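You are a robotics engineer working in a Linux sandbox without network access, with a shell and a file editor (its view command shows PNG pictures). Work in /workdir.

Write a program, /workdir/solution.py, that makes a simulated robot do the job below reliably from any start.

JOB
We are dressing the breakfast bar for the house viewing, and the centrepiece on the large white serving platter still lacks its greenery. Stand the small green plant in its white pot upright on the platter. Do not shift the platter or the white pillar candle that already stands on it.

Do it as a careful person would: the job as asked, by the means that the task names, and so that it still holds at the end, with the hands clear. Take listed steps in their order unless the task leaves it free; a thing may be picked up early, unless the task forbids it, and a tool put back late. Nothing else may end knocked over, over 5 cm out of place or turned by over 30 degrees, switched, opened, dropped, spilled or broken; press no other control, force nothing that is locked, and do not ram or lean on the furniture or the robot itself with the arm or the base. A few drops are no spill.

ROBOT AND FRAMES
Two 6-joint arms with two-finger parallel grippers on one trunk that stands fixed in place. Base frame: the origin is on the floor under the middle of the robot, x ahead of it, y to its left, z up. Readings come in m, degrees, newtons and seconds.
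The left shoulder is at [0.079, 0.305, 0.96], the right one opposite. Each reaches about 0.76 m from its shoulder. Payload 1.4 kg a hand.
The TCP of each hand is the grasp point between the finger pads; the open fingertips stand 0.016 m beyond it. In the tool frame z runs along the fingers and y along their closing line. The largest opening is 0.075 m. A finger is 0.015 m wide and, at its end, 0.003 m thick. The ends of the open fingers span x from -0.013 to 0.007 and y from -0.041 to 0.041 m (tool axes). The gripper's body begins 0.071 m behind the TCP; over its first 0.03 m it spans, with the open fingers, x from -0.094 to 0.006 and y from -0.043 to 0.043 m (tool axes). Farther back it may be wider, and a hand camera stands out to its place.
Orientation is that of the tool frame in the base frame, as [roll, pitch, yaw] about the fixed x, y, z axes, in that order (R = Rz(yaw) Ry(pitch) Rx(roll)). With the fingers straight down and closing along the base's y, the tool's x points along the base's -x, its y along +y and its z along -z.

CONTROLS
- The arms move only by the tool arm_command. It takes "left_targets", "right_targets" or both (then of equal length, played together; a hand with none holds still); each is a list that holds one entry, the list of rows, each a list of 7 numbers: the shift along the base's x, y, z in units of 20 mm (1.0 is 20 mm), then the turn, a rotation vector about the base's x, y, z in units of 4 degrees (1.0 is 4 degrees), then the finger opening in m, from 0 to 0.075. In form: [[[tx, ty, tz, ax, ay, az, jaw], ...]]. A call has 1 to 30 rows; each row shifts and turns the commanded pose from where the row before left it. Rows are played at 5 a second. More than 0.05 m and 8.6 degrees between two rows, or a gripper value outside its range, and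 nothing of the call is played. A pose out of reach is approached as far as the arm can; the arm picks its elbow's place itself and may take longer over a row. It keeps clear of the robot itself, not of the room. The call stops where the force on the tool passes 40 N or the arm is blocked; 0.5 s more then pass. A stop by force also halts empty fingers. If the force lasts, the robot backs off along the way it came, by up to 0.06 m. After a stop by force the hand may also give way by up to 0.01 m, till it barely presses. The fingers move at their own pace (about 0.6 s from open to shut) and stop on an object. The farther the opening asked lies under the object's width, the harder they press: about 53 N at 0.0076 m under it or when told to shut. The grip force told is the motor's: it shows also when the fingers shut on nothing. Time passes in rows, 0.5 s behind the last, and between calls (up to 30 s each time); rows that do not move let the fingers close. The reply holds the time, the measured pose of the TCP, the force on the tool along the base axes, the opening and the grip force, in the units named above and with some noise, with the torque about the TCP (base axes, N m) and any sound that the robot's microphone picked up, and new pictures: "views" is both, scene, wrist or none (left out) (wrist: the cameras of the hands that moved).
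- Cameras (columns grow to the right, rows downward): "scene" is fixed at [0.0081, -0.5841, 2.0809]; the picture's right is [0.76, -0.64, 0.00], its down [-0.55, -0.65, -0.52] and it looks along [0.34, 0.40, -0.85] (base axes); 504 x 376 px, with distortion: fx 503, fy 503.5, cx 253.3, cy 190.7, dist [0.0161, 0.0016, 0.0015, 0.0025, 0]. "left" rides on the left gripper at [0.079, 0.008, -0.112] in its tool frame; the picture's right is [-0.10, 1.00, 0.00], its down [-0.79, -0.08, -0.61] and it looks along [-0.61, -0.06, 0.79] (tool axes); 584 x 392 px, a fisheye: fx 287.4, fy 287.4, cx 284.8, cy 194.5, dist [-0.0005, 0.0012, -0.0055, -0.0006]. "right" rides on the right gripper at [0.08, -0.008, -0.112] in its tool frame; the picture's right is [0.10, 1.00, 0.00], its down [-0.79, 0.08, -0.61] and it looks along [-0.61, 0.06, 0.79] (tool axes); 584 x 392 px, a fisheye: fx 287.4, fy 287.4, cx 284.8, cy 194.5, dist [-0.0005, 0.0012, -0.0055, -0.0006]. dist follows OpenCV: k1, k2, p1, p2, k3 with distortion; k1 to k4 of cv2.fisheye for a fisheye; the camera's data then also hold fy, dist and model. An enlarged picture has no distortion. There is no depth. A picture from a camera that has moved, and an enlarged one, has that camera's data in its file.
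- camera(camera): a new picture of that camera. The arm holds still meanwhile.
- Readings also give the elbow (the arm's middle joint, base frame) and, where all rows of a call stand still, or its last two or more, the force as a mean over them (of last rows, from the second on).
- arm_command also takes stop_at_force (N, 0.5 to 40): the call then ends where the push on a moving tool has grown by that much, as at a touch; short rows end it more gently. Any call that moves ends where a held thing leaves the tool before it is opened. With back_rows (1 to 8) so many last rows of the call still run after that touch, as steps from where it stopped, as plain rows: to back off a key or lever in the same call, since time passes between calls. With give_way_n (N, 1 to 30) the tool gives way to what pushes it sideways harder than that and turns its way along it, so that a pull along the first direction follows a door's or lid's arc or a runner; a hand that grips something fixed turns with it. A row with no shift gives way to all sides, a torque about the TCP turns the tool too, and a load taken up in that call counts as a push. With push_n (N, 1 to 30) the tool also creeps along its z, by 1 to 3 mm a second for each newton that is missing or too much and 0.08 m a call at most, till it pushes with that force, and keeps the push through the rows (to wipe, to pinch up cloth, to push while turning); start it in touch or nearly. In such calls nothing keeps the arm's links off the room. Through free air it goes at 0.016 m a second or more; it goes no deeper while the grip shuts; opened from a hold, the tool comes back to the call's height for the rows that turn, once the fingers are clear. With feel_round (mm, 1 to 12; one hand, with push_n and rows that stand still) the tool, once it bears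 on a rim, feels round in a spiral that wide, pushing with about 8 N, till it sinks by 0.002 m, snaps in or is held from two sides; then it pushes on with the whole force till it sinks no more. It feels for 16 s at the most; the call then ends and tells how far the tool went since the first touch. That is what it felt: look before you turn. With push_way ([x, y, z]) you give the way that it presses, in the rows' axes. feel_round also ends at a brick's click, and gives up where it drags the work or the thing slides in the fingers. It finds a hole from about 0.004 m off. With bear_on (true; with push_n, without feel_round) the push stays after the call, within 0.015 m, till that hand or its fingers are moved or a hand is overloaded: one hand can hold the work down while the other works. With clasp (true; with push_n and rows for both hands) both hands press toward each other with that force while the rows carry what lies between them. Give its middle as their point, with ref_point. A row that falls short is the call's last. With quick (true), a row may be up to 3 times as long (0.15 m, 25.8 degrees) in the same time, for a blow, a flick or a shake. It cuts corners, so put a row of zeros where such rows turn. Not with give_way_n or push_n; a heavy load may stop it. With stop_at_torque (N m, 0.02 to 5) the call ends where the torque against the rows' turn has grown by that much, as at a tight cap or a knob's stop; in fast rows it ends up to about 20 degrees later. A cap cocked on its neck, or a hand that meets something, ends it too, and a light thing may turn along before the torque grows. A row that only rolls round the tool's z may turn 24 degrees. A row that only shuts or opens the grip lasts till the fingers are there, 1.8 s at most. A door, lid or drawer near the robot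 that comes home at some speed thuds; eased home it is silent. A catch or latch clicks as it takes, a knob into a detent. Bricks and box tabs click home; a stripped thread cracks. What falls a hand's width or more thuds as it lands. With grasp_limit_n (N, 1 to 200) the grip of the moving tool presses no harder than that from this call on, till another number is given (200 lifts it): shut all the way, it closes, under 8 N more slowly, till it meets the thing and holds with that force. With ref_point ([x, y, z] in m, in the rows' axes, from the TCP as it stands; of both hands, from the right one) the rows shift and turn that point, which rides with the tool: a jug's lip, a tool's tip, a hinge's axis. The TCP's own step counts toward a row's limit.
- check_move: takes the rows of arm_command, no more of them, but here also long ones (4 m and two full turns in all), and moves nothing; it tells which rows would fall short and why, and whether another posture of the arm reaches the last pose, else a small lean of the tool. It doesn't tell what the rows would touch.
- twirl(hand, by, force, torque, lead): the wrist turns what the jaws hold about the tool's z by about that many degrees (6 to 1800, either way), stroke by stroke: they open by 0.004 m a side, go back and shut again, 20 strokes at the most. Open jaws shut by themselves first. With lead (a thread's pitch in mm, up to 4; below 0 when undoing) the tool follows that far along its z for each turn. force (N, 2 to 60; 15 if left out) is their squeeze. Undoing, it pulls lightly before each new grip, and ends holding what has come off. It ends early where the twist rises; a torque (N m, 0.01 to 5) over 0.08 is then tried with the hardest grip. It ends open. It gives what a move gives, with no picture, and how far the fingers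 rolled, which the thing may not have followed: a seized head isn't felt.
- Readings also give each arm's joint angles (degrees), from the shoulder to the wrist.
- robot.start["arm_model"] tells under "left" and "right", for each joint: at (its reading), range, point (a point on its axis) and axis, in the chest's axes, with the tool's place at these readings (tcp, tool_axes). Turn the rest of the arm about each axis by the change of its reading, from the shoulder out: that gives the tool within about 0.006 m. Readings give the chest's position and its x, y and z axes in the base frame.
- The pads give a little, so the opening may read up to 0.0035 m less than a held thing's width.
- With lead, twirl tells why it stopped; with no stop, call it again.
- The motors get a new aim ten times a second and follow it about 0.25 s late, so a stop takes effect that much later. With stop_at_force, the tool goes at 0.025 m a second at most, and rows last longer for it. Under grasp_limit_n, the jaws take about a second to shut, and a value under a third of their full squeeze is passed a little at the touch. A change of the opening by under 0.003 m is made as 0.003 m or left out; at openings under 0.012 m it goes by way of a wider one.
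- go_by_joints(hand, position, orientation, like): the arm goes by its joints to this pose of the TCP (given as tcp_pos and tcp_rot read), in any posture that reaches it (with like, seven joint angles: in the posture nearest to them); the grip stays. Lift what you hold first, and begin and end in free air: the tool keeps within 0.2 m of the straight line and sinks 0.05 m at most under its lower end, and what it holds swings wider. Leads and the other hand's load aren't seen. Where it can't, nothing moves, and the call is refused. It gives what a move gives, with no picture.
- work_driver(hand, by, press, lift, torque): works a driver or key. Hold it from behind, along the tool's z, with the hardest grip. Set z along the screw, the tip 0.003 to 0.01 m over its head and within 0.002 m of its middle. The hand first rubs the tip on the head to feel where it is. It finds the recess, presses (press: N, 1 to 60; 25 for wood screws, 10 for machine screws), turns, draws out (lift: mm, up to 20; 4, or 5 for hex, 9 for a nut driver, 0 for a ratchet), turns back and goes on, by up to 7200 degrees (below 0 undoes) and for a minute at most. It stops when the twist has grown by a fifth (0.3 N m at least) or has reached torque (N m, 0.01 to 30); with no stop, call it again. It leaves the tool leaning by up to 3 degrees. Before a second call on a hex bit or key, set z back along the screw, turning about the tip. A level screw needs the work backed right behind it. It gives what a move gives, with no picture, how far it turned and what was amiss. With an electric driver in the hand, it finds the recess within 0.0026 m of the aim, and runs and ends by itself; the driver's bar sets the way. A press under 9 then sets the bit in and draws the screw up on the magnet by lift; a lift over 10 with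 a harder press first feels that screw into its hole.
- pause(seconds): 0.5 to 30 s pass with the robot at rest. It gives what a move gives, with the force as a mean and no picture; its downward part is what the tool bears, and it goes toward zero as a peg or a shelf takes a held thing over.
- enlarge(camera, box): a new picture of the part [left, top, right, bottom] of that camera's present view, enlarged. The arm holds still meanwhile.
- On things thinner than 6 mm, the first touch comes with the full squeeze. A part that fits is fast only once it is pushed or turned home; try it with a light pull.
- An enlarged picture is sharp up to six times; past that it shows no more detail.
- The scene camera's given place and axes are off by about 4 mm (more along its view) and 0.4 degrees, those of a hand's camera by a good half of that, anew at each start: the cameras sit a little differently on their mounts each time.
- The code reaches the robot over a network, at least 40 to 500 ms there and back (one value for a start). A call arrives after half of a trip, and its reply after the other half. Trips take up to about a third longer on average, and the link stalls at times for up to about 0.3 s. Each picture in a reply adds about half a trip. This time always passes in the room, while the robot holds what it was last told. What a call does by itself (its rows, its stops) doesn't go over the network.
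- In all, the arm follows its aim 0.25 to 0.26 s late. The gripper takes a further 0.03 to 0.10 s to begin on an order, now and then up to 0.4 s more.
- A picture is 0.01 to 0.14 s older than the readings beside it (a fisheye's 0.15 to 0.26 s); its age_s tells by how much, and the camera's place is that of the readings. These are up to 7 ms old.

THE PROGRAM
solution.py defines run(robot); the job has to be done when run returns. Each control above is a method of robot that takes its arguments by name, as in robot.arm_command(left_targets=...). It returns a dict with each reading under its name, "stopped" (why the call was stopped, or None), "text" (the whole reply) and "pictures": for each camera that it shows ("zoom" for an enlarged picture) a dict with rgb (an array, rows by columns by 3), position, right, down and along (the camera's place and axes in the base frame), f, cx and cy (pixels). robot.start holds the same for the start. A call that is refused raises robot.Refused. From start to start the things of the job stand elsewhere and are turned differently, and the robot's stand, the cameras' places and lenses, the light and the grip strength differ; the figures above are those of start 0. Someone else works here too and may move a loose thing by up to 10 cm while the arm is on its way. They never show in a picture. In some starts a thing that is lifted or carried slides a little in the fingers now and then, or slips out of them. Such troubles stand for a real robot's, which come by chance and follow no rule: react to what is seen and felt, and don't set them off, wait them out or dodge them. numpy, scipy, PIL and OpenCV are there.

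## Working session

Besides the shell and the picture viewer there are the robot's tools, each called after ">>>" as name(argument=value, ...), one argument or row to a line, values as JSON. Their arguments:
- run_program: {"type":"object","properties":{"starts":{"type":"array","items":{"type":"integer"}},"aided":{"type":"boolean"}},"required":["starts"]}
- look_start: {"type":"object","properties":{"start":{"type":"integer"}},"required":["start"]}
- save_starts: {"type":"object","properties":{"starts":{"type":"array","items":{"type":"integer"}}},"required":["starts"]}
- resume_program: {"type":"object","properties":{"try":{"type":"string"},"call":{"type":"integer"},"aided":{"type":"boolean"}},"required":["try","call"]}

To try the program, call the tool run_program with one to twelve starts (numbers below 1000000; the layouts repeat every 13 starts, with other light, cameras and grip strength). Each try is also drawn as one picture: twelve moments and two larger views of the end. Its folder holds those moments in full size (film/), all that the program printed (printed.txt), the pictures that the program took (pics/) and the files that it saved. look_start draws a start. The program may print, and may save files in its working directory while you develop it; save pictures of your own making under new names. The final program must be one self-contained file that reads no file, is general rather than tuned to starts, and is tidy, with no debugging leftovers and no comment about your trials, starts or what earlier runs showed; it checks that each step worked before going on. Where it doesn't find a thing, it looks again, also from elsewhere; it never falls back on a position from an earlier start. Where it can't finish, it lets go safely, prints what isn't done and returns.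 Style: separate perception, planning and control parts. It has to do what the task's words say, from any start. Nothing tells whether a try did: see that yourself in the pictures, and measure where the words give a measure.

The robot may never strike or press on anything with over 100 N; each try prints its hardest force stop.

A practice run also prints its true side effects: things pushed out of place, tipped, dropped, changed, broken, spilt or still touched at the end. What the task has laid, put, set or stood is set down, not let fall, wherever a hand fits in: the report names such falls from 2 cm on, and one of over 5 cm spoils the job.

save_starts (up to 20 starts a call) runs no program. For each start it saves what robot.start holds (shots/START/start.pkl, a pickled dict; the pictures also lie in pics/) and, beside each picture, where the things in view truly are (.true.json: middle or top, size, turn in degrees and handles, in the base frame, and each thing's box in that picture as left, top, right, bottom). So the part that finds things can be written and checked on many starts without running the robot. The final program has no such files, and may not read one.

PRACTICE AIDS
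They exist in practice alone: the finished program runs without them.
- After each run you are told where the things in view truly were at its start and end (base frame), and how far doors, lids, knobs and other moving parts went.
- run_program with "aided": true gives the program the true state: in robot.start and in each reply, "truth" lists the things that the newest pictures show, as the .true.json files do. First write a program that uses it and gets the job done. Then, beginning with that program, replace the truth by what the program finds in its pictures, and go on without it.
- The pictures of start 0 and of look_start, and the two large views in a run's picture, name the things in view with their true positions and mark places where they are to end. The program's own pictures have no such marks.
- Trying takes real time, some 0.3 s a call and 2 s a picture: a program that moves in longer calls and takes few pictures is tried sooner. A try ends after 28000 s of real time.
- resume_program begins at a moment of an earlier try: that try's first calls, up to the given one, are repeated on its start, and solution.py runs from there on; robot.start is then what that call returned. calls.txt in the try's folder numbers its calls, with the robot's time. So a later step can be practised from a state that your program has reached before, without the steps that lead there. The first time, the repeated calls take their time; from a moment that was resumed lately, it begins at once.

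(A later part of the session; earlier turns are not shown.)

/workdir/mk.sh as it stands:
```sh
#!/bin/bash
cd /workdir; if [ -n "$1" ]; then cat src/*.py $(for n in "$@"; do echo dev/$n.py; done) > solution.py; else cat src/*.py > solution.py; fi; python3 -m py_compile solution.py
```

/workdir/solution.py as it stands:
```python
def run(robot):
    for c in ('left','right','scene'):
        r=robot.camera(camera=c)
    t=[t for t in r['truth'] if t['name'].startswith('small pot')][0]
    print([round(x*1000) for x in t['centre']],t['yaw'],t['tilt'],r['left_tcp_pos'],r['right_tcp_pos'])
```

```bash
cd /workdir; cat src/d_ctrl.py
```

```text
# ================================================================== control

class Setback(Exception):
    """A step did not go as planned."""


class Arm:
    """One arm.  Its readings are a little off; poses going in and out here are corrected for that.

    The error is modelled as an offset for each joint and a level shift, and is learnt from the hand's camera.
    """

    ERROR_DOUBT = np.array([*np.radians([1.1, 0.8, 0.8, 2.5, 2.5, 2.5]), 0.008, 0.008])
    ERROR_DRIFT = np.array([*np.radians([0.2, 0.2, 0.2, 0.4, 0.4, 0.4]), 0.004, 0.004])
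    ELBOW_RESERVE = 0.007       # nearer to full stretch, neither the moves nor the force readings are sound
    FRICTION = np.radians([0.17, 0.68, 0.42, 0.26, 0.4, 0.28])    # how far each joint trails its command

    def __init__(self, robot, hand):
        self.robot, self.hand = robot, hand
        self.kinematics = Kinematics(robot.start, hand)
        self.error, self.error_covariance = np.zeros(8), np.diag(self.ERROR_DOUBT ** 2)
        self.sag, self.direction = np.zeros(6), np.zeros(6)
        self.jaw = JAW_OPEN
        self._note(robot.start)
        self.aim = self.reading
        self.raised = Pose(at_height(self.reading.p - [0.02, 0, 0], COUNTER_Z + 0.1), self.reading.R)
        root = self.kinematics.root
        self.home = self.raised.turned(np.radians(np.copysign(28, root[1])) * UP, root)

    def _note(self, reply):
        self.reading = Pose(np.array(reply[f"{self.hand}_tcp_pos"]),
                            Rotation.from_euler("xyz", reply[f"{self.hand}_tcp_rot"], degrees=True).as_matrix())
        self.joints = self.kinematics.solve(self.reading)[0]
        self.gap = reply[f"{self.hand}_finger_gap"]

    def _pose_with(self, joints, error):
        return self.kinematics.pose(joints + error[:6]).shifted([*error[6:], 0])

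    @property
    def pose(self):
        return self._pose_with(self.joints, self.error)

    @property
    def is_out(self):
        return flat_distance(self.reading.p, self.home.p) > 0.05 or self.reading.gap_to(self.home)[1] > 20

    def pose_at(self, joints, rise):
        """The pose at these readings, with the shoulder turned further so that the hand rises."""
        radius = flat_distance(self._pose_with(joints, self.error).p, self.kinematics.root)
        return self._pose_with(joints - np.eye(6)[1] * rise / radius, self.error)

    def reach(self, pose):
        """The readings at a pose, and how many degrees the joints have to spare there."""
        joints, stretch = self.kinematics.solve(pose.shifted([*-self.error[6:], 0]))
        joints = joints - self.error[:6]
        low, high = self.kinematics.limits.T
        spare = np.degrees(np.minimum(joints - low, high - joints).min(-1))
        return joints, np.minimum(spare, (stretch - self.ELBOW_RESERVE) / 0.0015)

    def joints_near(self, pose):
        """The readings at a pose or, where the arm does not get there, as near as it gets."""
        short = max(self.ELBOW_RESERVE - self.kinematics.solve(pose.shifted([*-self.error[6:], 0]))[1], 0.0)
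        inward = level(heading_of(self.kinematics.root - self.kinematics.wrist(pose)))
        return self._within_limits(self.reach(pose.shifted(1.1 * short * inward))[0])

    def nearest(self, pose):
        return self._pose_with(self.joints_near(pose), self.error)

    def _within_limits(self, joints):
        return np.clip(joints, *(self.kinematics.limits.T + np.radians([[0.8], [-0.8]])))

    # ---- the hand's camera

    def view(self, picture):
        """A picture of this hand's camera, placed where the hand actually is."""
        pose = self.pose
        correction = pose @ self.reading.inverse()
        moved = dict(picture, position=correction.p + correction.R @ np.array(picture["position"]))
        for axis in ("right", "down", "along"):
            moved[axis] = correction.R @ np.array(picture[axis])
        twists = []
        for nudge in self._error_spread().T:
            change = self._pose_with(self.joints, self.error + 0.01 * nudge) @ pose.inverse()
            twists.append(100 * np.concatenate([change.p, Rotation.from_matrix(change.R).as_rotvec()]))
        return View(moved, np.array(twists).T)

    def _error_spread(self):
        return np.linalg.cholesky(self.error_covariance + np.diag(self.ERROR_DRIFT ** 2))

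    def doubt_anew(self):
        """Let the next sightings overrule what has been learnt so far."""
        self.error_covariance = np.diag(self.ERROR_DOUBT ** 2)

    def learn(self, sighting):
        """Improve the error model from a sighting made with this hand's camera."""
        spread = self._error_spread()
        self.error = self.error + spread @ sighting.camera_draw
        self.error_covariance = spread @ sighting.camera_covariance @ spread.T

    # ---- moving

    def _play(self, aims, **options):
        """Send the aims, which are poses as the joints read them, as rows."""
        for first in range(0, len(aims), 30):
            part = aims[first:first + 30]
            rows = [[*map(float, (end.p - start.p) / 0.02), *map(float, np.degrees(turn_between(start.R, end.R)) / 4),
                     float(self.jaw)] for start, end in zip([self.aim, *part], part)]
            try:
                reply = self.robot.arm_command(**{f"{self.hand}_targets": [rows]}, **options)
            except self.robot.Refused as refusal:
                raise Setback(f"a move was refused: {refusal}") from refusal
            self._note(reply)
            self.aim = self.reading if reply["stopped"] else part[-1]
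            if reply["stopped"]:
                raise Setback(reply["stopped"])

    def follow(self, poses, step=0.025, spin=5.0):
        """Pass through the poses in straight lines, leading each joint by its friction."""
        aims, last, joints, before = [], self.pose, self.joints, self.joints
        for pose in poses:
            distance, angle = last.gap_to(pose)
            count = int(max(1, np.ceil(distance / step - 0.2), np.ceil(angle / spin - 0.2)))
            for i in range(count):
                previous, joints = joints, self.joints_near(last.towards(pose, (i + 1) / count))
                moving = np.abs(joints - previous) > np.radians(0.02)
                self.direction = np.where(moving, np.sign(joints - previous), self.direction)
                command = self._within_limits(joints + self.direction * self.FRICTION - self.sag)
                aims += self._split(aims[-1] if aims else self.aim, self.kinematics.pose(command))
            last = pose
        self._play(aims + aims[-1:])
        distance, angle = self.reading.gap_to(self.aim)
        if distance > 0.03 or angle > 7:
            raise Setback(f"the {self.hand} hand did not get where it was sent")
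        surprise = np.clip(self.joints - command + self.direction * self.FRICTION - self.sag, -0.01, 0.01)
        moved = np.abs(self.joints - before) > np.radians(0.15)
        self.sag = np.clip(self.sag + np.where(moved, 0.6, 0.3) * surprise, -0.025, 0.025)

    @staticmethod
    def _split(start, end):
        """The end pose, with as many poses before it as keep each row within its limits."""
        distance, angle = start.gap_to(end)
        count = 1 + int(max(distance / 0.045, angle / 8))
        return [start.towards(end, (i + 1) / count) for i in range(count)]

    def return_home(self):
        """Nothing holds the hand up at home; if it is off its aim there, the aim is out of step and is set anew."""
        try:
            self.follow(travel_route(self, self.home))
        finally:
            if self.reading.gap_to(self.aim)[0] > 0.015:
                self.aim, self.sag = self.reading, np.zeros(6)

    def settle(self, pose, tolerance=0.002):
        """Make up for what the last move fell short of a pose."""
        for _ in range(2):
            if self.pose.gap_to(pose)[0] > tolerance:
                self.follow([pose], step=0.004)

    def set_jaw(self, opening, **options):
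        self.jaw = min(opening, JAW_OPEN)
        self._play([self.aim] * 4, **options)

    @property
    def holds_pot(self):
        return self.jaw == 0 and 2 * FOOT_RADIUS < self.gap < 2 * LIP_RADIUS + 0.004


class Load:
    """The plant in a hand.  The leaves hide the pot, but show how it sits between the fingers."""

    # The crown looks lower in the hand's picture the farther the plant has tipped forward: shares, and degrees.
    TIPPING = (0.2, 0.31, 0.47, 0.65, 1.0, 1.1), (115.0, 80.0, 45.0, 32.0, 0.0, -3.0)

    def __init__(self, move, crown_before, view):
        """From the move that took it, its crown as seen before the fingers shut, and a view after that."""
        arm, tool = move.arm, move.arm.pose
        self.arm, self.joints, self.level = arm, arm.joints, tool.p[2]
        self.is_firm = move.is_firm and 2 * wall_radius(0.015) < arm.gap < 2 * LIP_RADIUS
        self.grip = grip_on(move.plant, tool)
        self.up = self.grip.R @ tool.R[2]
        held = held_plant(tool, self.grip)
        under_leaves = (view.eye - held.foot) @ held.axis > PLANT_HEIGHT + 0.03
        self.crown = sight_crown(view, held) if under_leaves else None
        if self.crown and crown_before:
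            pushed = (self.crown.offset - crown_before.offset) @ unit(np.cross(held.axis, tool.R[:, 1]))
            slid = np.clip(0.5 * pushed, -0.006, 0.006)
            tipped = np.degrees((pushed - slid) / (CROWN_HEIGHT - self.grip.p[2]))
            self.grip = self._tipped(self.grip, np.clip(tipped, -15, 15)).shifted([-slid, 0, 0])
        self.first_grip = self.grip

    @staticmethod
    def _tipped(grip, angle):
        return grip.turned([0, -np.radians(angle), 0], (grip.p[2] + 0.004) * UP)

    def update(self, view):
        """Follow the plant's tipping, and what the arm has learnt about the height at which it took hold."""
        grip = self.first_grip.shifted((self.arm.pose_at(self.joints, 0.0).p[2] - self.level) * self.up)
        if self.crown:
            crown = sight_crown(view, held_plant(self.arm.pose, self.first_grip))
            grip = self._tipped(grip, np.interp(crown.height / self.crown.height if crown else 0.0, *self.TIPPING))
        self.grip = grip
```

```bash
cd /workdir; cat src/b_perc.py src/b_perc2.py
```

```text
# =============================================================== perception

class View:
    """One picture with its camera: projection, rays and colour measures."""

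    def __init__(self, picture, doubt=None):
        self.rgb = np.asarray(picture["rgb"])
        self.size = np.array(self.rgb.shape[1::-1])
        self.eye = np.array(picture["position"], float)
        self.axes = np.array([picture["right"], picture["down"], picture["along"]], float)
        self.focal = np.array([picture["f"], picture.get("fy", picture["f"])], float)
        self.centre = np.array([picture["cx"], picture["cy"]], float)
        self.fisheye = picture.get("model") == "fisheye"
        self.dist = picture.get("dist")
        self._doubt = doubt
        self._tones = {}
        self._leaves = None

    def doubt(self, point):
        """Columns of twists about `point`: one standard deviation each of the camera's unknown error."""
        if self._doubt is None:     # the fixed camera sets the frame; only its distance is left open
            return np.concatenate([0.012 * unit(point - self.eye), np.zeros(3)])[:, None]
        shift, spin = self._doubt[:3], self._doubt[3:]
        return np.vstack([shift + np.cross(spin.T, point).T, spin])

    def _distort(self, xy):
        if self.dist is None:
            return xy
        k, r2 = self.dist, dot(xy, xy)[..., None]
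        if self.fisheye:
            return xy * (1 + r2 * (k[0] + r2 * (k[1] + r2 * (k[2] + r2 * k[3]))))
        r2 = np.minimum(r2, 4.0)
        skew = np.array([k[3], k[2]])
        return xy * (1 + r2 * (k[0] + r2 * (k[1] + r2 * k[4])) + 2 * (xy @ skew)[..., None]) + r2 * skew

    def pixel(self, points):
        d = (points - self.eye) @ self.axes.T
        if self.fisheye:
            off = np.linalg.norm(d[..., :2], axis=-1, keepdims=True) + 1e-12
            xy = d[..., :2] / off * np.minimum(np.arctan2(off, d[..., 2:]), 1.6)
        else:
            xy = d[..., :2] / np.maximum(d[..., 2:], 1e-3)
        return self.centre + self.focal * self._distort(xy)

    def ray(self, uv):
        xy = seen = (np.asarray(uv, float) - self.centre) / self.focal
        for _ in range(4):
            xy = xy + seen - self._distort(xy)
        angle = np.linalg.norm(xy, axis=-1, keepdims=True)
        if self.fisheye:
            return np.concatenate([np.sin(angle) * unit(xy), np.cos(angle)], -1) @ self.axes
        return unit(np.concatenate([xy, np.ones_like(angle)], -1)) @ self.axes

    def on_level(self, uv, z):
        """Where the rays through these pixels meet a horizontal plane."""
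        d = self.ray(uv)
        return self.eye + d * (z - self.eye[2]) / np.minimum(d[..., 2:], -1e-3)

    def scale(self, point):
        """Pixels per metre at a point."""
        side = unit(np.cross(point - self.eye, self.axes[1])) * 1e-3
        return np.linalg.norm(self.pixel(point + side) - self.pixel(point)) * 1e3

    def shows(self, uv, margin=2):
        return ((uv >= margin) & (uv <= self.size - 1 - margin)).all(-1)

    def tones(self, blur):
        """Log brightness and two colour contrasts; their steps do not depend on the light."""
        blur = round(max(blur, 0.7), 1)
        if blur not in self._tones:
            c = np.log(cv2.GaussianBlur(self.rgb.astype(np.float32), (0, 0), blur) + 12)
            self._tones[blur] = np.dstack([c.mean(2), 2 * (c[..., 2] - c[..., 0]), 2 * (c[..., 1] - c[..., 0])])
        return self._tones[blur]

    def leaves(self):
        """Mask of leaf-green pixels."""
        if self._leaves is None:
            c = np.log(cv2.GaussianBlur(self.rgb.astype(np.float32), (0, 0), 0.8) + 4)
            over_red, over_blue = c[..., 1] - c[..., 0], c[..., 1] - c[..., 2]
            self._leaves = ((over_red > 0.14) & (over_blue > 0.12) & (over_red + over_blue > 0.4)).astype(np.float32)
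        return self._leaves


def sample(image, uv):
    """Bilinear look-up at an array of pixel positions."""
    flat = uv.reshape(-1, 2).astype(np.float32)
    rows = np.resize(flat, (-(-len(flat) // 1024), 1024, 2))
    values = cv2.remap(image, rows, None, cv2.INTER_LINEAR, borderMode=cv2.BORDER_REPLICATE)
    return values.reshape(-1, *image.shape[2:])[:len(flat)].reshape(*uv.shape[:-1], *image.shape[2:])


def edge_frames(view, points, ahead):
    """Pixels of outline points, with the outline's direction and normal in the picture."""
    uv = view.pixel(points)
    along = unit(view.pixel(ahead) - uv)
    return uv, along, np.stack([along[..., 1], -along[..., 0]], -1)


def edge_strength(tones, uv, along, normal, reach):
    """From 0 to 1: how clearly an edge runs through each pixel in the expected direction."""
    across, lengthwise = (np.linalg.norm(sample(tones, uv + reach * d) - sample(tones, uv - reach * d), axis=-1)
                          for d in (normal, along))
    step = np.maximum(across - lengthwise, 0)
    return step / (step + 0.15)


def snap_to_edges(view, points, ahead, reach):
    """The strongest edge within `reach` pixels of each outline point: pixels, normals, weights."""
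    uv, along, normal = edge_frames(view, points, ahead)
    offsets = np.arange(-reach - 0.5, reach + 0.51, 0.25)
    lines = uv[:, None] + offsets[:, None] * normal[:, None]
    profile = sum(sample(view.tones(0.9), lines + k * along[:, None]) for k in (-1.5, 0, 1.5)) / 3
    slope, offsets = np.linalg.norm(profile[:, 4:] - profile[:, :-4], axis=-1), offsets[2:-2]
    best = (slope * np.exp(-0.5 * (offsets / (0.7 * reach)) ** 2)).argmax(1)
    slope = slope[np.arange(len(best)), best]
    leafy = sample(view.leaves(), lines).mean(1) > 0.15
    return uv + offsets[best, None] * normal, normal, slope / (slope + 0.04) * view.shows(uv) * ~leafy


def fit_edges(view, outline, pivot, spread, rough, reaches):
    """Move an outline onto the picture's edges, from a rough match: a shift, and a roll about the line of sight.

    The outline may shift and turn about `pivot` by `spread @ draw`, where `draw` is a priori
    standard normal.  Returns the draw, its covariance, and the share of the unhidden points that match.
    """
    scale = view.scale(pivot)
    noise = 1.0 + 6e-4 * scale

    def placed(draw):
        twist = spread @ draw
        Q = turn(twist[3:])
        eye = pivot + (view.eye - pivot - twist[:3]) @ Q
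        return [pivot + twist[:3] + (P - pivot) @ Q.T for P in outline(eye)]

    def misses(draw):
        return dot(view.pixel(placed(draw)[0]) - found, normal)

    def residuals(draw):
        miss = misses(draw) / noise
        return np.concatenate([weight * np.sign(miss) * np.sqrt(np.log1p((3 * miss) ** 2)) / 3, draw])

    draw = np.linalg.pinv(np.vstack([spread[:3], unit(pivot - view.eye) @ spread[3:]])) @ rough
    for reach in reaches:
        found, normal, weight = snap_to_edges(view, *placed(draw), max(2.0, reach * scale))
        fit = least_squares(residuals, draw, max_nfev=12)
        draw = fit.x
    matched = (np.abs(misses(draw)) < 0.6 * noise) & (weight > 0.35)
    return draw, np.linalg.inv(fit.jac.T @ fit.jac), matched.sum() / max((weight > 0).sum(), len(weight) / 3)


def wall_radius(height):
    return FOOT_RADIUS + FOOT_ROUNDING + TAPER * (height - FOOT_ROUNDING)


def plant_points(bushiness):
    """Points on an upright plant's outside, with the leaves reaching out by this share of their mean."""
    pot = [(0.0, FOOT_RADIUS), *((z, wall_radius(z)) for z in (FOOT_ROUNDING, 0.015, 0.03)), (WALL_TOP, LIP_RADIUS)]
    crown = [(z, bushiness * radius) for z, radius in zip(*CROWN_PROFILE)]
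    return np.vstack([radius * level(np.arange(0, 360, 30)) + z * UP for z, radius in pot + crown[2:]])


@dataclass
class Plant:
    """The middle of the pot's foot, and the unit axis from there to the leaves."""
    foot: np.ndarray
    axis: np.ndarray

    BODY_POINTS = 52        # the outline's first points lie on the wall and foot, the rest on the lip

    def at(self, height):
        return self.foot + height * self.axis

    @property
    def tilt(self):
        return np.degrees(np.arccos(np.clip(self.axis[2], -1, 1)))

    @property
    def middle(self):
        return self.at(PLANT_MIDDLE)

    @property
    def frame(self):
        sideways = unit(np.cross(UP, self.axis) if 3 < self.tilt < 177 else np.cross(self.axis, [1.0, 0, 0]))
        return Pose(self.foot, np.stack([np.cross(sideways, self.axis), sideways, self.axis], -1))

    @classmethod
    def resting(cls, middle, leans, floor_at):
        """The plant let down onto the floor under `middle`, with the lean (tilt, heading) that takes it lowest."""
        frames = Rotation.from_euler("yz", leans, degrees=True).as_matrix()
        points = Pose(at_height(middle, 0.0), frames).points(plant_points(0.9) - PLANT_MIDDLE * UP)
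        heights = (floor_at(points) - points[..., 2]).max(1)
        axis = frames[heights.argmin(), :, 2]
        return cls(at_height(middle, heights.min()) - PLANT_MIDDLE * axis, axis)

    def rings(self, eye):
        """A maker of points around the axis (angle 0 faces the eye), and the angle of the wall's silhouette."""
        height = (eye - self.foot) @ self.axis
        out = eye - self.at(height)
        near, side = unit(out), np.cross(self.axis, unit(out))

        def ring(radius, z, angle):
            radius, z, angle = (v[:, None] for v in np.broadcast_arrays(radius, z, angle))
            return self.foot + radius * (np.cos(angle) * near + np.sin(angle) * side) + z * self.axis

        return ring, np.arccos(np.clip(wall_radius(height) / max(np.linalg.norm(out), 1e-6), -0.95, 0.95))

    def outline(self, eye):
        """Points on the pot's visible edges, and for each a point a little farther along the edge."""
        ring, grazing = self.rings(eye)
        z, sweep = np.linspace(0.006, 0.052, 16), np.linspace(-0.85, 0.85, 20)
        points = [ring(wall_radius(z), z, side * grazing) for side in (-1, 1)]
        ahead = [ring(wall_radius(z + 1e-3), z + 1e-3, side * grazing) for side in (-1, 1)]
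        from_below = (eye - self.foot) @ self.axis < 0
        arc = np.pi - sweep * (np.pi - grazing) if from_below else sweep * grazing
        core = ring(FOOT_RADIUS, FOOT_ROUNDING, arc)
        step = ring(FOOT_RADIUS, FOOT_ROUNDING, arc + 0.05) - core
        outward = unit(np.cross(step, eye - core))
        outward *= -np.sign(dot(outward, self.at(0.03) - core))[:, None]
        points.append(core + FOOT_ROUNDING * outward)
        ahead.append(points[-1] + step)
        rim = LIP_RADIUS if (eye - self.foot) @ self.axis < LIP_TOP else LIP_RADIUS - 0.0018
        for radius, z in ((LIP_RADIUS, WALL_TOP), (rim, LIP_TOP)):
            points.append(ring(radius, z, 1.5 * sweep[::2]))
            ahead.append(ring(radius, z, 1.5 * sweep[::2] + 0.05))
        return np.vstack(points), np.vstack(ahead)

    def screens(self, points, eye):
        """For each point: does the dense core of the crown lie between it and the eye?"""
        rays, crown = unit(eye - points), self.at(CROWN_HEIGHT) - points
        return (dot(rays, crown) > 0) & (np.linalg.norm(np.cross(rays, crown), axis=-1) < LIP_RADIUS)

    def patches(self, eye):
        """Points that should show bare pot, and points that should show leaves."""
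        ring, grazing = self.rings(eye)
        z, angle = (v.ravel() for v in np.meshgrid([0.005, 0.015, 0.025], [-0.6, 0.0, 0.6]))
        around = np.linspace(0, 2 * np.pi, 12, endpoint=False)
        return ring(wall_radius(z), z, angle * grazing), ring(0.6 * CROWN_RADIUS, CROWN_HEIGHT, around)


def match_plant(view, plant, reach, step=0.002, depths=(0.0,), rolls=(0.0,)):
    """Slide a plant across the line of sight to where it matches best: the score, and the shift and roll."""
    sight = unit(plant.at(0.03) - view.eye)
    side = unit(np.cross(sight, view.axes[1]))
    shifts = grid(reach, step) @ np.array([side, np.cross(sight, side)])
    pixels = step * view.scale(plant.foot)
    tones, leaves, gap = view.tones(0.5 * pixels), view.leaves(), max(1.2, pixels)
    best = (-np.inf, None)
    for depth, roll in product(depths, np.radians(rolls)):
        trial = Plant(plant.foot + depth * sight, turn(roll * sight) @ plant.axis)
        points, ahead = trial.outline(view.eye)
        _, along, normal = edge_frames(view, points, ahead)
        uv, bare, crown = (view.pixel(P + shifts[:, None]) for P in (points, *trial.patches(view.eye)))
        inside = uv + (gap + 1) * unit(view.pixel(trial.at(0.035)) - view.pixel(points))
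        hidden = np.maximum(sample(leaves, inside), ~view.shows(uv) | trial.screens(points, view.eye))
        strength = edge_strength(tones, uv, along, normal, gap) * (1 - hidden) + 0.2 * hidden
        greenness = np.where(view.shows(crown), sample(leaves, crown), 0.7).mean(1)
        score = (strength[:, :Plant.BODY_POINTS].mean(1) + 0.25 * strength[:, Plant.BODY_POINTS:].mean(1)
                 + 0.25 * (greenness - 1) - 0.2 * sample(leaves, bare).mean(1))
        if score.max() > best[0]:
            best = (score.max(), np.append(shifts[score.argmax()] + depth * sight, roll))
    return best


def ways_to_rest():
    """Standing, on its side or on its leaves: for each way, the leans (tilt, heading) that a plant may have."""
    standing = [(tilt, heading) for tilt in (0, 6, 12, 18) for heading in range(0, 360, 30)]
    lying = [[(tilt, heading) for tilt in range(52, 112, 2)] for heading in range(0, 360, 15)]
    return [standing, *lying, [(180, 0)], *([(162, heading)] for heading in range(0, 360, 60))]


def resting_leeway(plant, slack):
    """How far a resting plant may shift and turn from an estimate (columns of twists)."""
    if plant.tilt < 3:
        lean = 0.003 if plant.foot[2] < (COUNTER_Z + WELL_Z) / 2 else 0.07      # the platter's well has a sloping edge
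        return np.diag([slack, slack, 0.0005 + FOOT_RADIUS * lean, lean, lean, 0.003])
    if plant.tilt > 30 and plant.foot[2] < COUNTER_Z + 0.022:
        return np.diag([1.5 * slack, 1.5 * slack, 0.001, 0.06, 0.06, 0.3])
    if plant.tilt < 120:
        return np.diag([1.5 * slack, 1.5 * slack, 0.003, 0.1, 0.1, 0.3])
    return np.diag([1.5 * slack, 1.5 * slack, 0.004, 0.2, 0.2, 0.2])


def find_crowns(view):
    """Rays to the leaf-green patches that could be the small plant on the counter, likeliest first."""
    solid = cv2.morphologyEx(view.leaves().astype(np.uint8), cv2.MORPH_CLOSE, np.ones((5, 5)))
    count, _, stats, middles = cv2.connectedComponentsWithStats(solid)
    crowns = []
    for area, middle in zip(stats[1:count, cv2.CC_STAT_AREA], middles[1:count]):
        place = view.on_level(middle, COUNTER_Z + 0.065)
        size = area / (np.pi * (0.04 * view.scale(place)) ** 2)
        if 0.2 < size < 2.5 and 0.2 < place[0] < 0.85 and abs(place[1]) < 0.65:
            crowns.append((abs(np.log(size)), middle))
    return [middle for _, middle in sorted(crowns, key=lambda crown: crown[0])]


def resting_guesses(view, crown, floor_at):
    """The plant in each way of resting, with its leaves on the given pixel."""
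    guesses = []
    for leans in ways_to_rest():
        plant = Plant.resting(view.on_level(crown, COUNTER_Z + 0.06), leans, floor_at)
        for _ in range(3):
            leaves = plant.at(CROWN_HEIGHT)
            plant = Plant.resting(plant.middle + view.on_level(crown, leaves[2]) - leaves, leans, floor_at)
        guesses.append(plant)
    return guesses


def swung_guesses(plant):
    """The plant as estimated and, unless it stands, swung a little about its middle."""
    swings = [0.0] if plant.tilt < 30 else [0.0, -12.0, 12.0, -24.0, 24.0]
    axes = turn(np.radians(swings)[:, None] * UP) @ plant.axis
    return [Plant(plant.middle - PLANT_MIDDLE * axis, axis) for axis in axes]


@dataclass
class Crown:
    """How the leaves appear in a picture, compared with where a plant's crown should be."""
    offset: np.ndarray      # from the expected middle to the one that is seen
    width: float            # extent across the picture, as a share of a full crown's
    height: float           # the same down the picture


def sight_crown(view, plant):
    """The leaves at or near this plant's crown, or None."""
    middle = plant.at(CROWN_HEIGHT)
    pixel, radius = view.pixel(middle), CROWN_RADIUS * view.scale(middle)
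    kernel = cv2.getStructuringElement(cv2.MORPH_ELLIPSE, (2 * int(radius / 8) + 3,) * 2)
    solid = cv2.morphologyEx(view.leaves().astype(np.uint8), cv2.MORPH_CLOSE, kernel)
    solid = cv2.morphologyEx(solid, cv2.MORPH_OPEN, kernel)
    outlines = [outline for outline in cv2.findContours(solid, cv2.RETR_EXTERNAL, cv2.CHAIN_APPROX_SIMPLE)[0]
                if cv2.pointPolygonTest(outline, tuple(map(float, pixel)), True) > -0.5 * radius]
    moments = max(map(cv2.moments, outlines), key=lambda m: m["m00"], default=None)
    if moments is None or moments["m00"] < 0.08 * np.pi * radius ** 2:
        return None
    ray = view.ray(np.array([moments["m10"], moments["m01"]]) / moments["m00"])
    across = plant.axis if abs(ray @ plant.axis) > 0.7 else ray
    return Crown(view.eye + ray * ((middle - view.eye) @ across) / (ray @ across) - middle,
                 *(2 * np.sqrt(moments[spread] / moments["m00"]) / radius for spread in ("mu20", "mu02")))


@dataclass
class Sighting:
    """A fitted thing, how well it matched, and what the fit says about the camera's error."""
    thing: object
    score: float
    matched: float
    camera_draw: np.ndarray
    camera_covariance: np.ndarray

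    @property
    def sure(self):
        return self.matched >= 0.6 and self.score + 0.3 * self.matched >= 0.6


def sight_plant(view, guesses, reach, slack=0.03, unlikeliness=lambda plant: 0.0, **search):
    """Match each guess roughly, fit the best few closely, and keep the best of those."""
    rough, sightings = [], []
    for guess in guesses:
        score, match = match_plant(view, guess, reach, **search)
        rough.append((score - unlikeliness(guess), match, guess))
    rough.sort(key=lambda trial: -trial[0])
    for score, match, guess in rough[:3]:
        if score < rough[0][0] - 0.15:
            break
        leeway = resting_leeway(guess, slack)
        spread = np.hstack([leeway, -view.doubt(guess.foot)])
        draw, covariance, matched = fit_edges(view, guess.outline, guess.foot, spread, match, (0.004, 0.002, 0.0012))
        seen, actual = (Plant(guess.foot + twist[:3], turn(twist[3:]) @ guess.axis)
                        for twist in (spread @ draw, leeway @ draw[:6]))
        score = match_plant(view, seen, 0.0, step=0.001)[0] - 0.004 * draw @ draw - unlikeliness(actual)
        sightings.append(Sighting(actual, score, matched, draw[6:], covariance[6:, 6:]))
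    return max(sightings, key=lambda sighting: sighting.score)


@dataclass
class Round:
    """An upright round thing: the middle of its top, and its radius."""
    top: np.ndarray
    radius: float

    def rim(self, _eye=None):
        angles = np.arange(0, 360, 4)
        return self.top + self.radius * level(angles), self.top + self.radius * level(angles + 1)

    def pillar(self, eye):
        """The top's far edge, the foot's near edge and the two sides of a pillar on the platter."""
        away = heading_of(self.top - eye)
        grazing = 90 + np.degrees(np.arcsin(min(self.radius / max(flat_distance(self.top, eye), 1e-6), 0.9)))
        arc, foot = away + np.linspace(-80, 80, 20), at_height(self.top, WELL_Z + 0.003)
        drops = np.linspace(0.008, self.top[2] - WELL_Z - 0.012, 16)[:, None] * UP
        sides = np.vstack([self.top + self.radius * level(away + side * grazing) - drops for side in (-1, 1)])
        ends = [np.vstack([self.top - 0.002 * UP + self.radius * level(angles), foot - self.radius * level(angles)])
                for angles in (arc, arc + 1)]
        return np.vstack([ends[0], sides]), np.vstack([ends[1], sides + 1e-3 * UP])


def counter_places(step, z):
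    """A grid over the part of the counter that the arms can reach."""
    x, y = np.meshgrid(np.arange(0.3, 0.82, step), np.arange(-0.6, 0.6, step))
    return np.stack([x.ravel(), y.ravel(), np.full(x.size, z)], -1)


def around(point, reach, step):
    """A level grid around a point."""
    offsets = grid(reach, step)
    return point + np.column_stack([offsets, np.zeros(len(offsets))])


def whiter_inside(view, places, inner, outer):
    """For circles about each place, at points all the way round: the step in whiteness from outer to inner."""
    spokes = level(np.arange(0, 360, 15))
    tones = view.tones(1.0)
    whiteness = tones[..., 0] + tones[..., 1] / 3
    inside, outside = (view.pixel(places[:, None] + radius * spokes) for radius in (inner, outer))
    steps = sample(whiteness, inside) - sample(whiteness, outside)
    return np.where(view.shows(inside, 0) & view.shows(outside, 0), steps, np.nan)


def sight_platter(view, places, slack):
    """The platter at the likeliest of these places, fitted by its rim; it lies within `slack` of the middle one."""
    steps = whiter_inside(view, places, PLATTER_RADIUS - 0.007, PLATTER_RADIUS + 0.007)
    scores = np.nan_to_num(np.clip(steps / 0.25, -1, 1)).mean(1)
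    found = places[scores.argmax()]
    platter = Round(found if slack > 0.01 else places.mean(0), PLATTER_RADIUS)
    leeway = np.diag([slack, slack, 0.0005, 0.001, 0.001, 0.001])
    spread = np.hstack([leeway, -view.doubt(platter.top)])
    draw, covariance, matched = fit_edges(view, platter.rim, platter.top, spread, np.append(found - platter.top, 0),
                                          (0.008, 0.004, 0.002))
    platter = Round(platter.top + (leeway @ draw[:6])[:3], PLATTER_RADIUS)
    return Sighting(platter, scores.max(), matched, draw[6:], covariance[6:, 6:])


def sight_candle(view, platter):
    """The pillar candle on the platter, and how well it matched."""
    shifts = around(np.zeros(3), WELL_RADIUS - CANDLE_RADIUS + 0.015, 0.002)
    candle = Round(at_height(platter.top, CANDLE_TOP), CANDLE_RADIUS)
    points, ahead = candle.pillar(view.eye)
    _, along, normal = edge_frames(view, points, ahead)
    pixels = 0.0015 * view.scale(candle.top)
    strength = edge_strength(view.tones(0.5 * pixels), view.pixel(points + shifts[:, None]), along, normal,
                             max(1.2, pixels))
    scores = np.sqrt(strength).mean(1)
    return Round(candle.top + shifts[scores.argmax()], CANDLE_RADIUS), scores.max()


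def find_trinkets(view, plant):
    """Small pale things on the counter, such as a tealight."""
    places = counter_places(0.004, TRINKET_TOP)
    steps = np.sort(whiter_inside(view, places, 0.5 * TRINKET_RADIUS, 1.8 * TRINKET_RADIUS), axis=1)
    seen = np.isfinite(steps).sum(1)
    scores = np.where(seen >= 9, steps[np.arange(len(steps)), seen // 6], 0.0)
    for height in np.linspace(0, CROWN_HEIGHT, 5):
        rays = unit(places - view.eye)
        scores[np.linalg.norm(np.cross(rays, plant.at(height) - view.eye), axis=1) < LIP_RADIUS] = 0
    trinkets = []
    while scores.max() > 0.35:
        trinkets.append(Round(places[scores.argmax()], TRINKET_RADIUS))
        scores[flat_distance(places, trinkets[-1].top) < 2 * TRINKET_RADIUS] = 0
    return trinkets


class Cameras:
    """Takes the pictures, and finds things in them.  What a hand's camera sees also calibrates its arm."""

    def __init__(self, robot, arms):
        self.robot, self.arms = robot, {arm.hand: arm for arm in arms}

    def _view(self, camera, picture):
        return self.arms[camera].view(picture) if camera in self.arms else View(picture)

    def picture(self, camera):
        return self._view(camera, self.robot.camera(camera=camera)["pictures"][camera])

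    def close_up(self, camera, view, point, radius):
        """An enlarged picture around a point; the view itself where enlarging would not help."""
        middle, reach = view.pixel(point), radius * view.scale(point)
        low, high = np.maximum(middle - reach, 0), np.minimum(middle + reach, view.size)
        if (high - low).min() < 20 or ((high - low) / view.size).max() > 0.6:
            return view
        reply = self.robot.enlarge(camera=camera, box=[int(edge) for edge in (*low, *high)])
        return self._view(camera, reply["pictures"]["zoom"])

    def search_platter(self, camera):
        """The platter and its candle, or None."""
        view = self.picture(camera)
        rough = sight_platter(view, counter_places(0.007, RIM_Z), 0.03)
        if rough.score < 0.45:
            return None
        view = self.close_up(camera, view, rough.thing.top + 0.02 * UP, 0.15)
        platter = sight_platter(view, around(rough.thing.top, 0.012, 0.003), 0.03)
        candle, score = sight_candle(view, platter.thing)
        return (platter.thing, candle) if platter.score > 0.45 and score > 0.45 else None

    def search_plant(self, camera, floor_at, unlikeliness):
        """The best sighting of the plant anywhere on the counter, or None."""
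        view, sightings = self.picture(camera), []
        for crown in find_crowns(view)[:3]:
            place = view.on_level(crown, COUNTER_Z + 0.065)
            close = self.close_up(camera, view, place, 0.125)
            crown = min(find_crowns(close) or [close.pixel(place)],
                        key=lambda pixel: np.linalg.norm(pixel - close.pixel(place)))
            sighting = sight_plant(close, resting_guesses(close, crown, floor_at), 0.022, unlikeliness=unlikeliness)
            if sighting.sure:
                return sighting
            sightings.append(sighting)
        return max(sightings, key=lambda sighting: sighting.score, default=None)

    def recheck_plant(self, arm, plant, slack):
        """The plant as a hand's camera sees it near an estimate, or None."""
        view = self.close_up(arm.hand, self.picture(arm.hand), plant.at(0.03), 0.065)
        sighting = sight_plant(view, swung_guesses(plant), 0.012 + 3 * slack, slack,
                               depths=(-0.014, 0.0, 0.014), rolls=(-5.0, 0.0, 5.0))
        if sighting.score < 0.3 or sighting.matched < 0.5:
            return None
        arm.learn(sighting)
        return sighting.thing

    def shows_standing(self, camera, plant):
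        """Are the leaves where those of this standing plant belong, and as large?"""
        view = self.close_up(camera, self.picture(camera), plant.at(0.06), 0.125)
        crown = sight_crown(view, plant)
        return crown is not None and np.linalg.norm(crown.offset) < 0.03 and crown.width > 0.6

    def recheck_platter(self, arm, platter):
        """Calibrate an arm on the platter's rim; tells whether the rim was seen."""
        sighting = sight_platter(self.picture(arm.hand), around(platter.top, 0.03, 0.003), 0.0005)
        seen = sighting.score > 0.2 and sighting.matched > 0.3
        if seen:
            arm.learn(sighting)
        return seen
```

```bash
cd /workdir; cat dev/trace.py dev/topple.py dev/sum.sh; ls runs | tail -30
```

```text
import pickle
np.set_printoptions(precision=1,suppress=True,linewidth=170)
_T={'truth':None,'clock':0}
def _thing(T,name):
    for t in T or []:
        if name in t['name'] and 'goal' not in t['name']: return t
class _Spy:
    def __init__(s,r): s._r=r; s.start=r.start; s.Refused=r.Refused; _T['truth']=r.start.get('truth')
    def __getattr__(s,n):
        f=getattr(s._r,n)
        def g(**k):
            r=f(**k); _T['n']=_T.get('n',0)+1
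            if 'out of reach' in r.get('text',''): _p('SHORT',r['text'][r['text'].find('out of reach')+45:][:110].replace('\n',' '))
            if 'clock' in r: _T['clock']=r['clock']; _T['r']=r
            if r.get('pictures'):
                _T['truth']=r.get('truth')
                for nm in ('platter','candle','tealight','coaster'):
                    t=_thing(_T['truth'],nm)
                    if t:
                        c=np.array(t['centre'])*1000
                        if nm in _T and np.abs(c-_T[nm]).max()>0.9: _p('MOVED',nm,c-_T[nm])
                        if nm not in _T or np.abs(c-_T[nm]).max()>0.9: _T[nm]=c
            return r
        return g
def _tr(arm=None):
    t=_thing(_T['truth'],'small pot')
    if not t: return ''
    c=np.array(t['centre'])
    if t['tilt']<30: c=c-.008*level(np.array(t['yaw']))
    return ' | true %.0f %.0f z%.0f yaw %d tilt %d'%(*(c[:2]*1000),(c[2]-.955)*1000,t['yaw'],t['tilt'])
def _p(*a):
    with open('trace.txt','a') as f: print('%3d %3.0fs'%(_T.get('n',0),_T['clock']),*a,file=f)
_pr=print
def print(*a,**k):
    _pr(*a,**k)
    if not k: _p('>>>',*a)
def _pl(p): return '(%.0f %.0f) tilt %.0f/%.0f'%(*(p.at(.055)[:2]*1000),p.tilt,heading_of(p.axis))
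def _g(g): return 'lean %.0f h %.0f s %.0f'%(np.degrees(np.arctan2(-g.R[2,2],g.R[0,2])),g.p[2]*1000,-g.p[0]*1000)
def _m(m):
    if not m: return 'none'
    q,sl=m.arm.reach(m.hold); z=m.hold.R[:,2]
    return '%s %s hd %.0f roll %.0f slack %.0f cost %.1f %s'%(m.arm.hand[0],_g(grip_on(m.plant,m.hold)),heading_of(z),np.degrees(np.arcsin(m.hold.R[2,1])),sl,m.cost,_pl(m.plant))
def _wrap(owner,name,fmt):
    f=owner[name] if isinstance(owner,dict) else getattr(owner,name)
    def g(*a,**k):
        r=f(*a,**k); t=fmt(r,*a,**k)
        if t: _p(name,t)
        return r
    if isinstance(owner,dict): owner[name]=g
    else: setattr(owner,name,g)
_G=globals()
_wrap(_G,'sight_plant',lambda r,v,g,*a,**k:'%.2f %.2f n%d '%(r.score,r.matched,len(g))+_pl(r.thing)+_tr())
_wrap(_G,'sight_platter',lambda r,*a:'%.2f %.2f '%(r.score,r.matched)+str(r.thing.top[:2]*1000))
_wrap(_G,'sight_candle',lambda r,v,p:'%.2f '%r[1]+str((r[0].top-p.top)[:2]*1000))
_wrap(_G,'sight_crown',lambda r,*a:str(r and '%s w%.2f h%.2f'%(r.offset*1000,r.width,r.height))+_tr())
_wrap(_G,'find_trinkets',lambda r,*a:str([tuple((t.top[:2]*1000).round().astype(int).tolist()) for t in r]))
_wrap(Planner,'pick',lambda r,*a:_m(r))
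_wrap(Planner,'put',lambda r,s,arm,g,*a:'[%s] room %.0f estz %.0f '%(_g(g),1000*s.headroom(arm.pose,g,()),1000*(held_plant(arm.pose,g).at(.055)[2]-.955))+_m(r))
_wrap(Arm,'learn',lambda r,a,s:'%s %s'%(np.degrees(a.error[:6]),a.error[6:]*1000))
_wrap(Arm,'set_jaw',lambda r,a,*x,**k:'gap %.1f'%(a.gap*1000))
_lg=Job.let_go
def _let(j):
    if j.engaged: a=j.engaged.arm; _p('release',_tr(),'lag %.1f'%((a.reading.p-a.aim.p)[2]*1000),'F',np.round(_T['r'].get(a.hand+'_force',0)))
    _lg(j)
Job.let_go=_let
_wrap(Arm,'settle',lambda r,a,p,*x:'miss %s %.1f'%((a.pose.p-p.p)*1000,a.pose.gap_to(p)[1])+' F %s'%np.round(_T['r'][a.hand+'_force']))
def _ov(r,view,outline,pivot,spread,shift,reaches):
    if view._doubt is None: return
    tw=spread@r[0]; Q=turn(tw[3:]); P=pivot+tw[:3]+(outline(pivot+(view.eye-pivot-tw[:3])@Q)[0]-pivot)@Q.T
    im=np.ascontiguousarray(view.rgb[:,:,::-1]).copy()
    for u in view.pixel(P): cv2.circle(im,(int(round(u[0])),int(round(u[1]))),1,(0,0,255),-1)
    _T['k']=_T.get('k',0)+1; cv2.imwrite('ov%03d_%02d.png'%(_T['n'],_T['k']),im)
_wrap(_G,'fit_edges',_ov)
_run=run
def run(robot): _run(_Spy(robot))
def _vd(v): return dict(rgb=v.rgb,position=v.eye,right=v.axes[0],down=v.axes[1],along=v.axes[2],f=v.focal[0],fy=v.focal[1],cx=v.centre[0],cy=v.centre[1],dist=v.dist,model='fisheye' if v.fisheye else None)
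_D=[]
def _dump(kind,**k):
    _D.append(dict(kind=kind,n=_T.get('n',0),truth=_thing(_T['truth'],'small pot'),**k))
    with open('dump.pkl','ab') as f: pickle.dump(_D[-1],f)
_wrap(_G,'sight_crown',lambda r,v,p:_dump('crown',view=_vd(v),foot=p.foot,axis=p.axis))
_wrap(Load,'__init__',lambda r,l,*x:'firm %s'%l.is_firm)
_wrap(Planner,'rake',lambda r,s,p:str(r and '%s pitch %.0f hook %s pull %s'%(r.arm.hand[0],np.degrees(np.arcsin(-r.hook.R[2,2])),r.hook.p*1000,r.pull*1000))+_pl(p))
_wrap(Load,'update',lambda r,l,v:_dump('held',view=_vd(v),tool=(l.arm.pose.p,l.arm.pose.R),grip=(l.grip.p,l.grip.R),gap=l.arm.gap) or 'gap %.1f dz %.1f tilt %.0f'%(l.arm.gap*1000,(l.arm.pose_at(l.joints,0).p[2]-l.level)*1000,held_plant(l.arm.pose,l.grip).tilt))
_pl0=Arm.follow
def _play(a,*x,**k):
    try: _pl0(a,*x,**k)
    except Setback as e:
        r=_T['r']; h=a.hand
        _p('FAIL aim',a.aim.p*1000,'q',np.degrees(a.kinematics.solve(a.aim)[0]),'got',a.reading.p*1000,'q',np.degrees(a.joints),'F',r[h+'_force'],str(e)[:50])
        raise
Arm.follow=_play

_TP={'n':0,'raked':0}
_pd=Job.put_down
_lg2=Job.let_go
def _letgo(j):
    if j.load and not _TP['n'] and j.load.arm.holds_pot and flat_distance(j.load.arm.pose.p,j.surface.platter.top)<.08:
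        _TP['n']=1; a=j.load.arm; k=int(abs(j.surface.platter.top[0]*1e5))
        pl=held_plant(a.pose,j.load.grip); out=unit(at_height(pl.foot-j.surface.platter.top,0))
        d=turn(np.radians((k%7-3)*22)*UP)@out
        a.follow([a.pose.shifted(.02*UP+.012*out),a.pose.shifted(.02*UP+.012*out).turned(np.radians(26)*np.cross(UP,d),pl.at(.03))],step=.008)
        a.set_jaw(JAW_OPEN); j.load=None; _p('toppled',k%7)
        raise Setback('toppled on purpose')
    _lg2(j)
Job.let_go=_letgo
_dn=Job.draw_nearer
def _force(j,plant):
    if _TP['n'] and not _TP['raked'] and plant.tilt>30:
        _TP['raked']=1
        j.failed_picks=[j.planner.pick(plant)]*3 if j.planner.pick(plant) else []
        try: return _dn(j,plant)
        finally: j.failed_picks=[]
    return _dn(j,plant)
Job.draw_nearer=_force
#!/bin/bash
# short digest of a run's traces
for d in /workdir/runs/$1_start*; do echo "== $(basename $d)"; grep -E "SHORT|MOVED|>>>|release|FAIL|rake" $d/trace.txt | sed -e 's/stopped in row.*held thing left.*/LEFT TOOL/' -e 's/Trying again: //' | cut -c1-170; done
042_start196
043_start196
044_start212
045_start212
046_start208
046_start209
046_start210
046_start213
046_start214
046_start215
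046_start216
046_start217
046_start218
046_start219
046_start220
046_start222
047_start141
048_start212
049_start212
050_start223
050_start224
050_start225
050_start226
050_start227
050_start229
050_start230
050_start231
051_start184
052_start184
053_start184
```

```bash
cd /workdir; ./mk.sh; wc -l solution.py; grep -c truth solution.py; cat runs/050_start223/trace.txt | grep -nE "MOVED|rake|toppled|>>>|pick|release" | cut -c1-200
```

```text
1640 solution.py
0
6:  7   5s pick r lean 46 h 36 s 4 hd -8 roll 0 slack 8 cost 8.7 (405 141) tilt 0/152
7:  7   5s pick r lean 46 h 36 s 4 hd -8 roll 0 slack 8 cost 8.7 (405 141) tilt 0/152
10: 12  28s pick r lean 46 h 36 s 4 hd -8 roll -0 slack 7 cost 7.7 (407 140) tilt 0/-13
13: 15  31s pick r lean 46 h 36 s 4 hd -8 roll 0 slack 7 cost 7.6 (407 140) tilt 0/1
47: 42  64s toppled 4
48: 42  64s >>> Trying again: toppled on purpose.
49: 42  64s release  | true 506 -74 z5 yaw -97 tilt 2 lag 9.5 F [-1. -1.  1.]
65: 79 167s pick l lean -20 h 41 s -0 hd -79 roll 19 slack 44 cost 32.1 (529 -117) tilt 151/2
66: 79 167s pick l lean -20 h 41 s -0 hd -79 roll 19 slack 44 cost 32.1 (529 -117) tilt 151/2
67: 79 167s pick l lean -150 h 30 s 0 hd -84 roll -28 slack 9 cost 33.0 (529 -117) tilt 151/2
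68: 79 167s rake None(529 -117) tilt 151/2
69: 79 167s pick l lean -20 h 41 s -0 hd -79 roll 19 slack 44 cost 32.1 (529 -117) tilt 151/2
73: 86 193s >>> Trying again: the plant is not where it was seen.
89:119 288s pick r lean 40 h 39 s 4 hd 75 roll -26 slack 20 cost 12.2 (543 -48) tilt 82/-79
90:119 288s pick r lean 40 h 39 s 4 hd 75 roll -26 slack 20 cost 12.2 (543 -48) tilt 82/-79
94:124 299s >>> Trying again: the plant is not where it was seen.
110:157 395s pick l lean -150 h 40 s -0 hd -28 roll -8 slack 38 cost 28.6 (543 -89) tilt 71/-19
111:157 395s pick l lean -150 h 40 s -0 hd -28 roll -8 slack 38 cost 28.6 (543 -89) tilt 71/-19
116:164 420s pick l lean -150 h 40 s -0 hd -29 roll -7 slack 46 cost 28.5 (538 -88) tilt 68/-20
121:168 423s pick l lean -150 h 40 s -0 hd -29 roll -7 slack 48 cost 28.0 (537 -88) tilt 67/-20
123:170 428s >>> Trying again: the plant has moved.
124:170 428s release  | true 546 -88 z-16 yaw -70 tilt 66 lag 2.2 F [-5.  4. -2.]
143:205 519s pick l lean -160 h 40 s -0 hd -36 roll -11 slack 21 cost 28.8 (540 -89) tilt 69/-19
144:205 519s rake None(540 -89) tilt 69/-19
145:205 519s pick l lean -160 h 40 s -0 hd -36 roll -11 slack 21 cost 28.8 (540 -89) tilt 69/-19
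150:212 544s pick l lean -160 h 40 s -0 hd -41 roll -15 slack 29 cost 29.0 (538 -88) tilt 67/-20
155:216 548s pick l lean -160 h 40 s 0 hd -41 roll -15 slack 30 cost 28.3 (537 -88) tilt 67/-20
178:240 582s release  | true 430 78 z-19 yaw -79 tilt 65 lag 13.3 F [-0. -0.  4.]
182:249 600s pick r lean 40 h 40 s 4 hd 97 roll -19 slack 19 cost 10.1 (432 79) tilt 74/-51
183:249 600s pick r lean 40 h 40 s 4 hd 97 roll -19 slack 19 cost 10.1 (432 79) tilt 74/-51
186:254 616s pick r lean 40 h 38 s 4 hd 96 roll -21 slack 14 cost 9.9 (435 83) tilt 72/-49
196:265 634s MOVED platter [  4. -10.   0.]
197:265 634s MOVED candle [ 2. -9.  0.]
201:267 638s MOVED candle [ 0. -1.  0.]
213:274 650s release  | true 428 66 z-16 yaw -98 tilt 60 lag 15.6 F [-0. -1.  3.]
217:283 674s pick r lean 40 h 40 s 4 hd 102 roll -17 slack 30 cost 10.1 (415 58) tilt 75/-47
218:283 674s pick r lean 40 h 40 s 4 hd 102 roll -17 slack 30 cost 10.1 (415 58) tilt 75/-47
221:288 689s pick r lean 37 h 40 s 4 hd 105 roll -19 slack 15 cost 10.6 (421 66) tilt 72/-37
224:291 692s pick r lean 40 h 38 s 4 hd 103 roll -19 slack 19 cost 9.1 (418 63) tilt 70/-41
232:299 708s >>> Trying again: stopped in row 7 (right hand): the held thing left the tool; the commanded pose is now the measured one.
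233:299 708s release  | true 425 51 z-22 yaw -97 tilt 68 lag 0.0 F [-2.  0. -0.]
237:307 730s pick r lean 40 h 38 s 4 hd 103 roll -15 slack 28 cost 9.5 (407 57) tilt 75/-51
238:307 730s pick r lean 40 h 38 s 4 hd 103 roll -15 slack 28 cost 9.5 (407 57) tilt 75/-51
241:312 746s pick r lean 40 h 38 s 4 hd 102 roll -17 slack 29 cost 9.3 (411 59) tilt 73/-45
273:334 772s release  | true 506 -87 z10 yaw -95 tilt 5 lag -1.6 F [-1.  1.  1.]
282:349 800s >>> Done: the plant stands on the platter.
```

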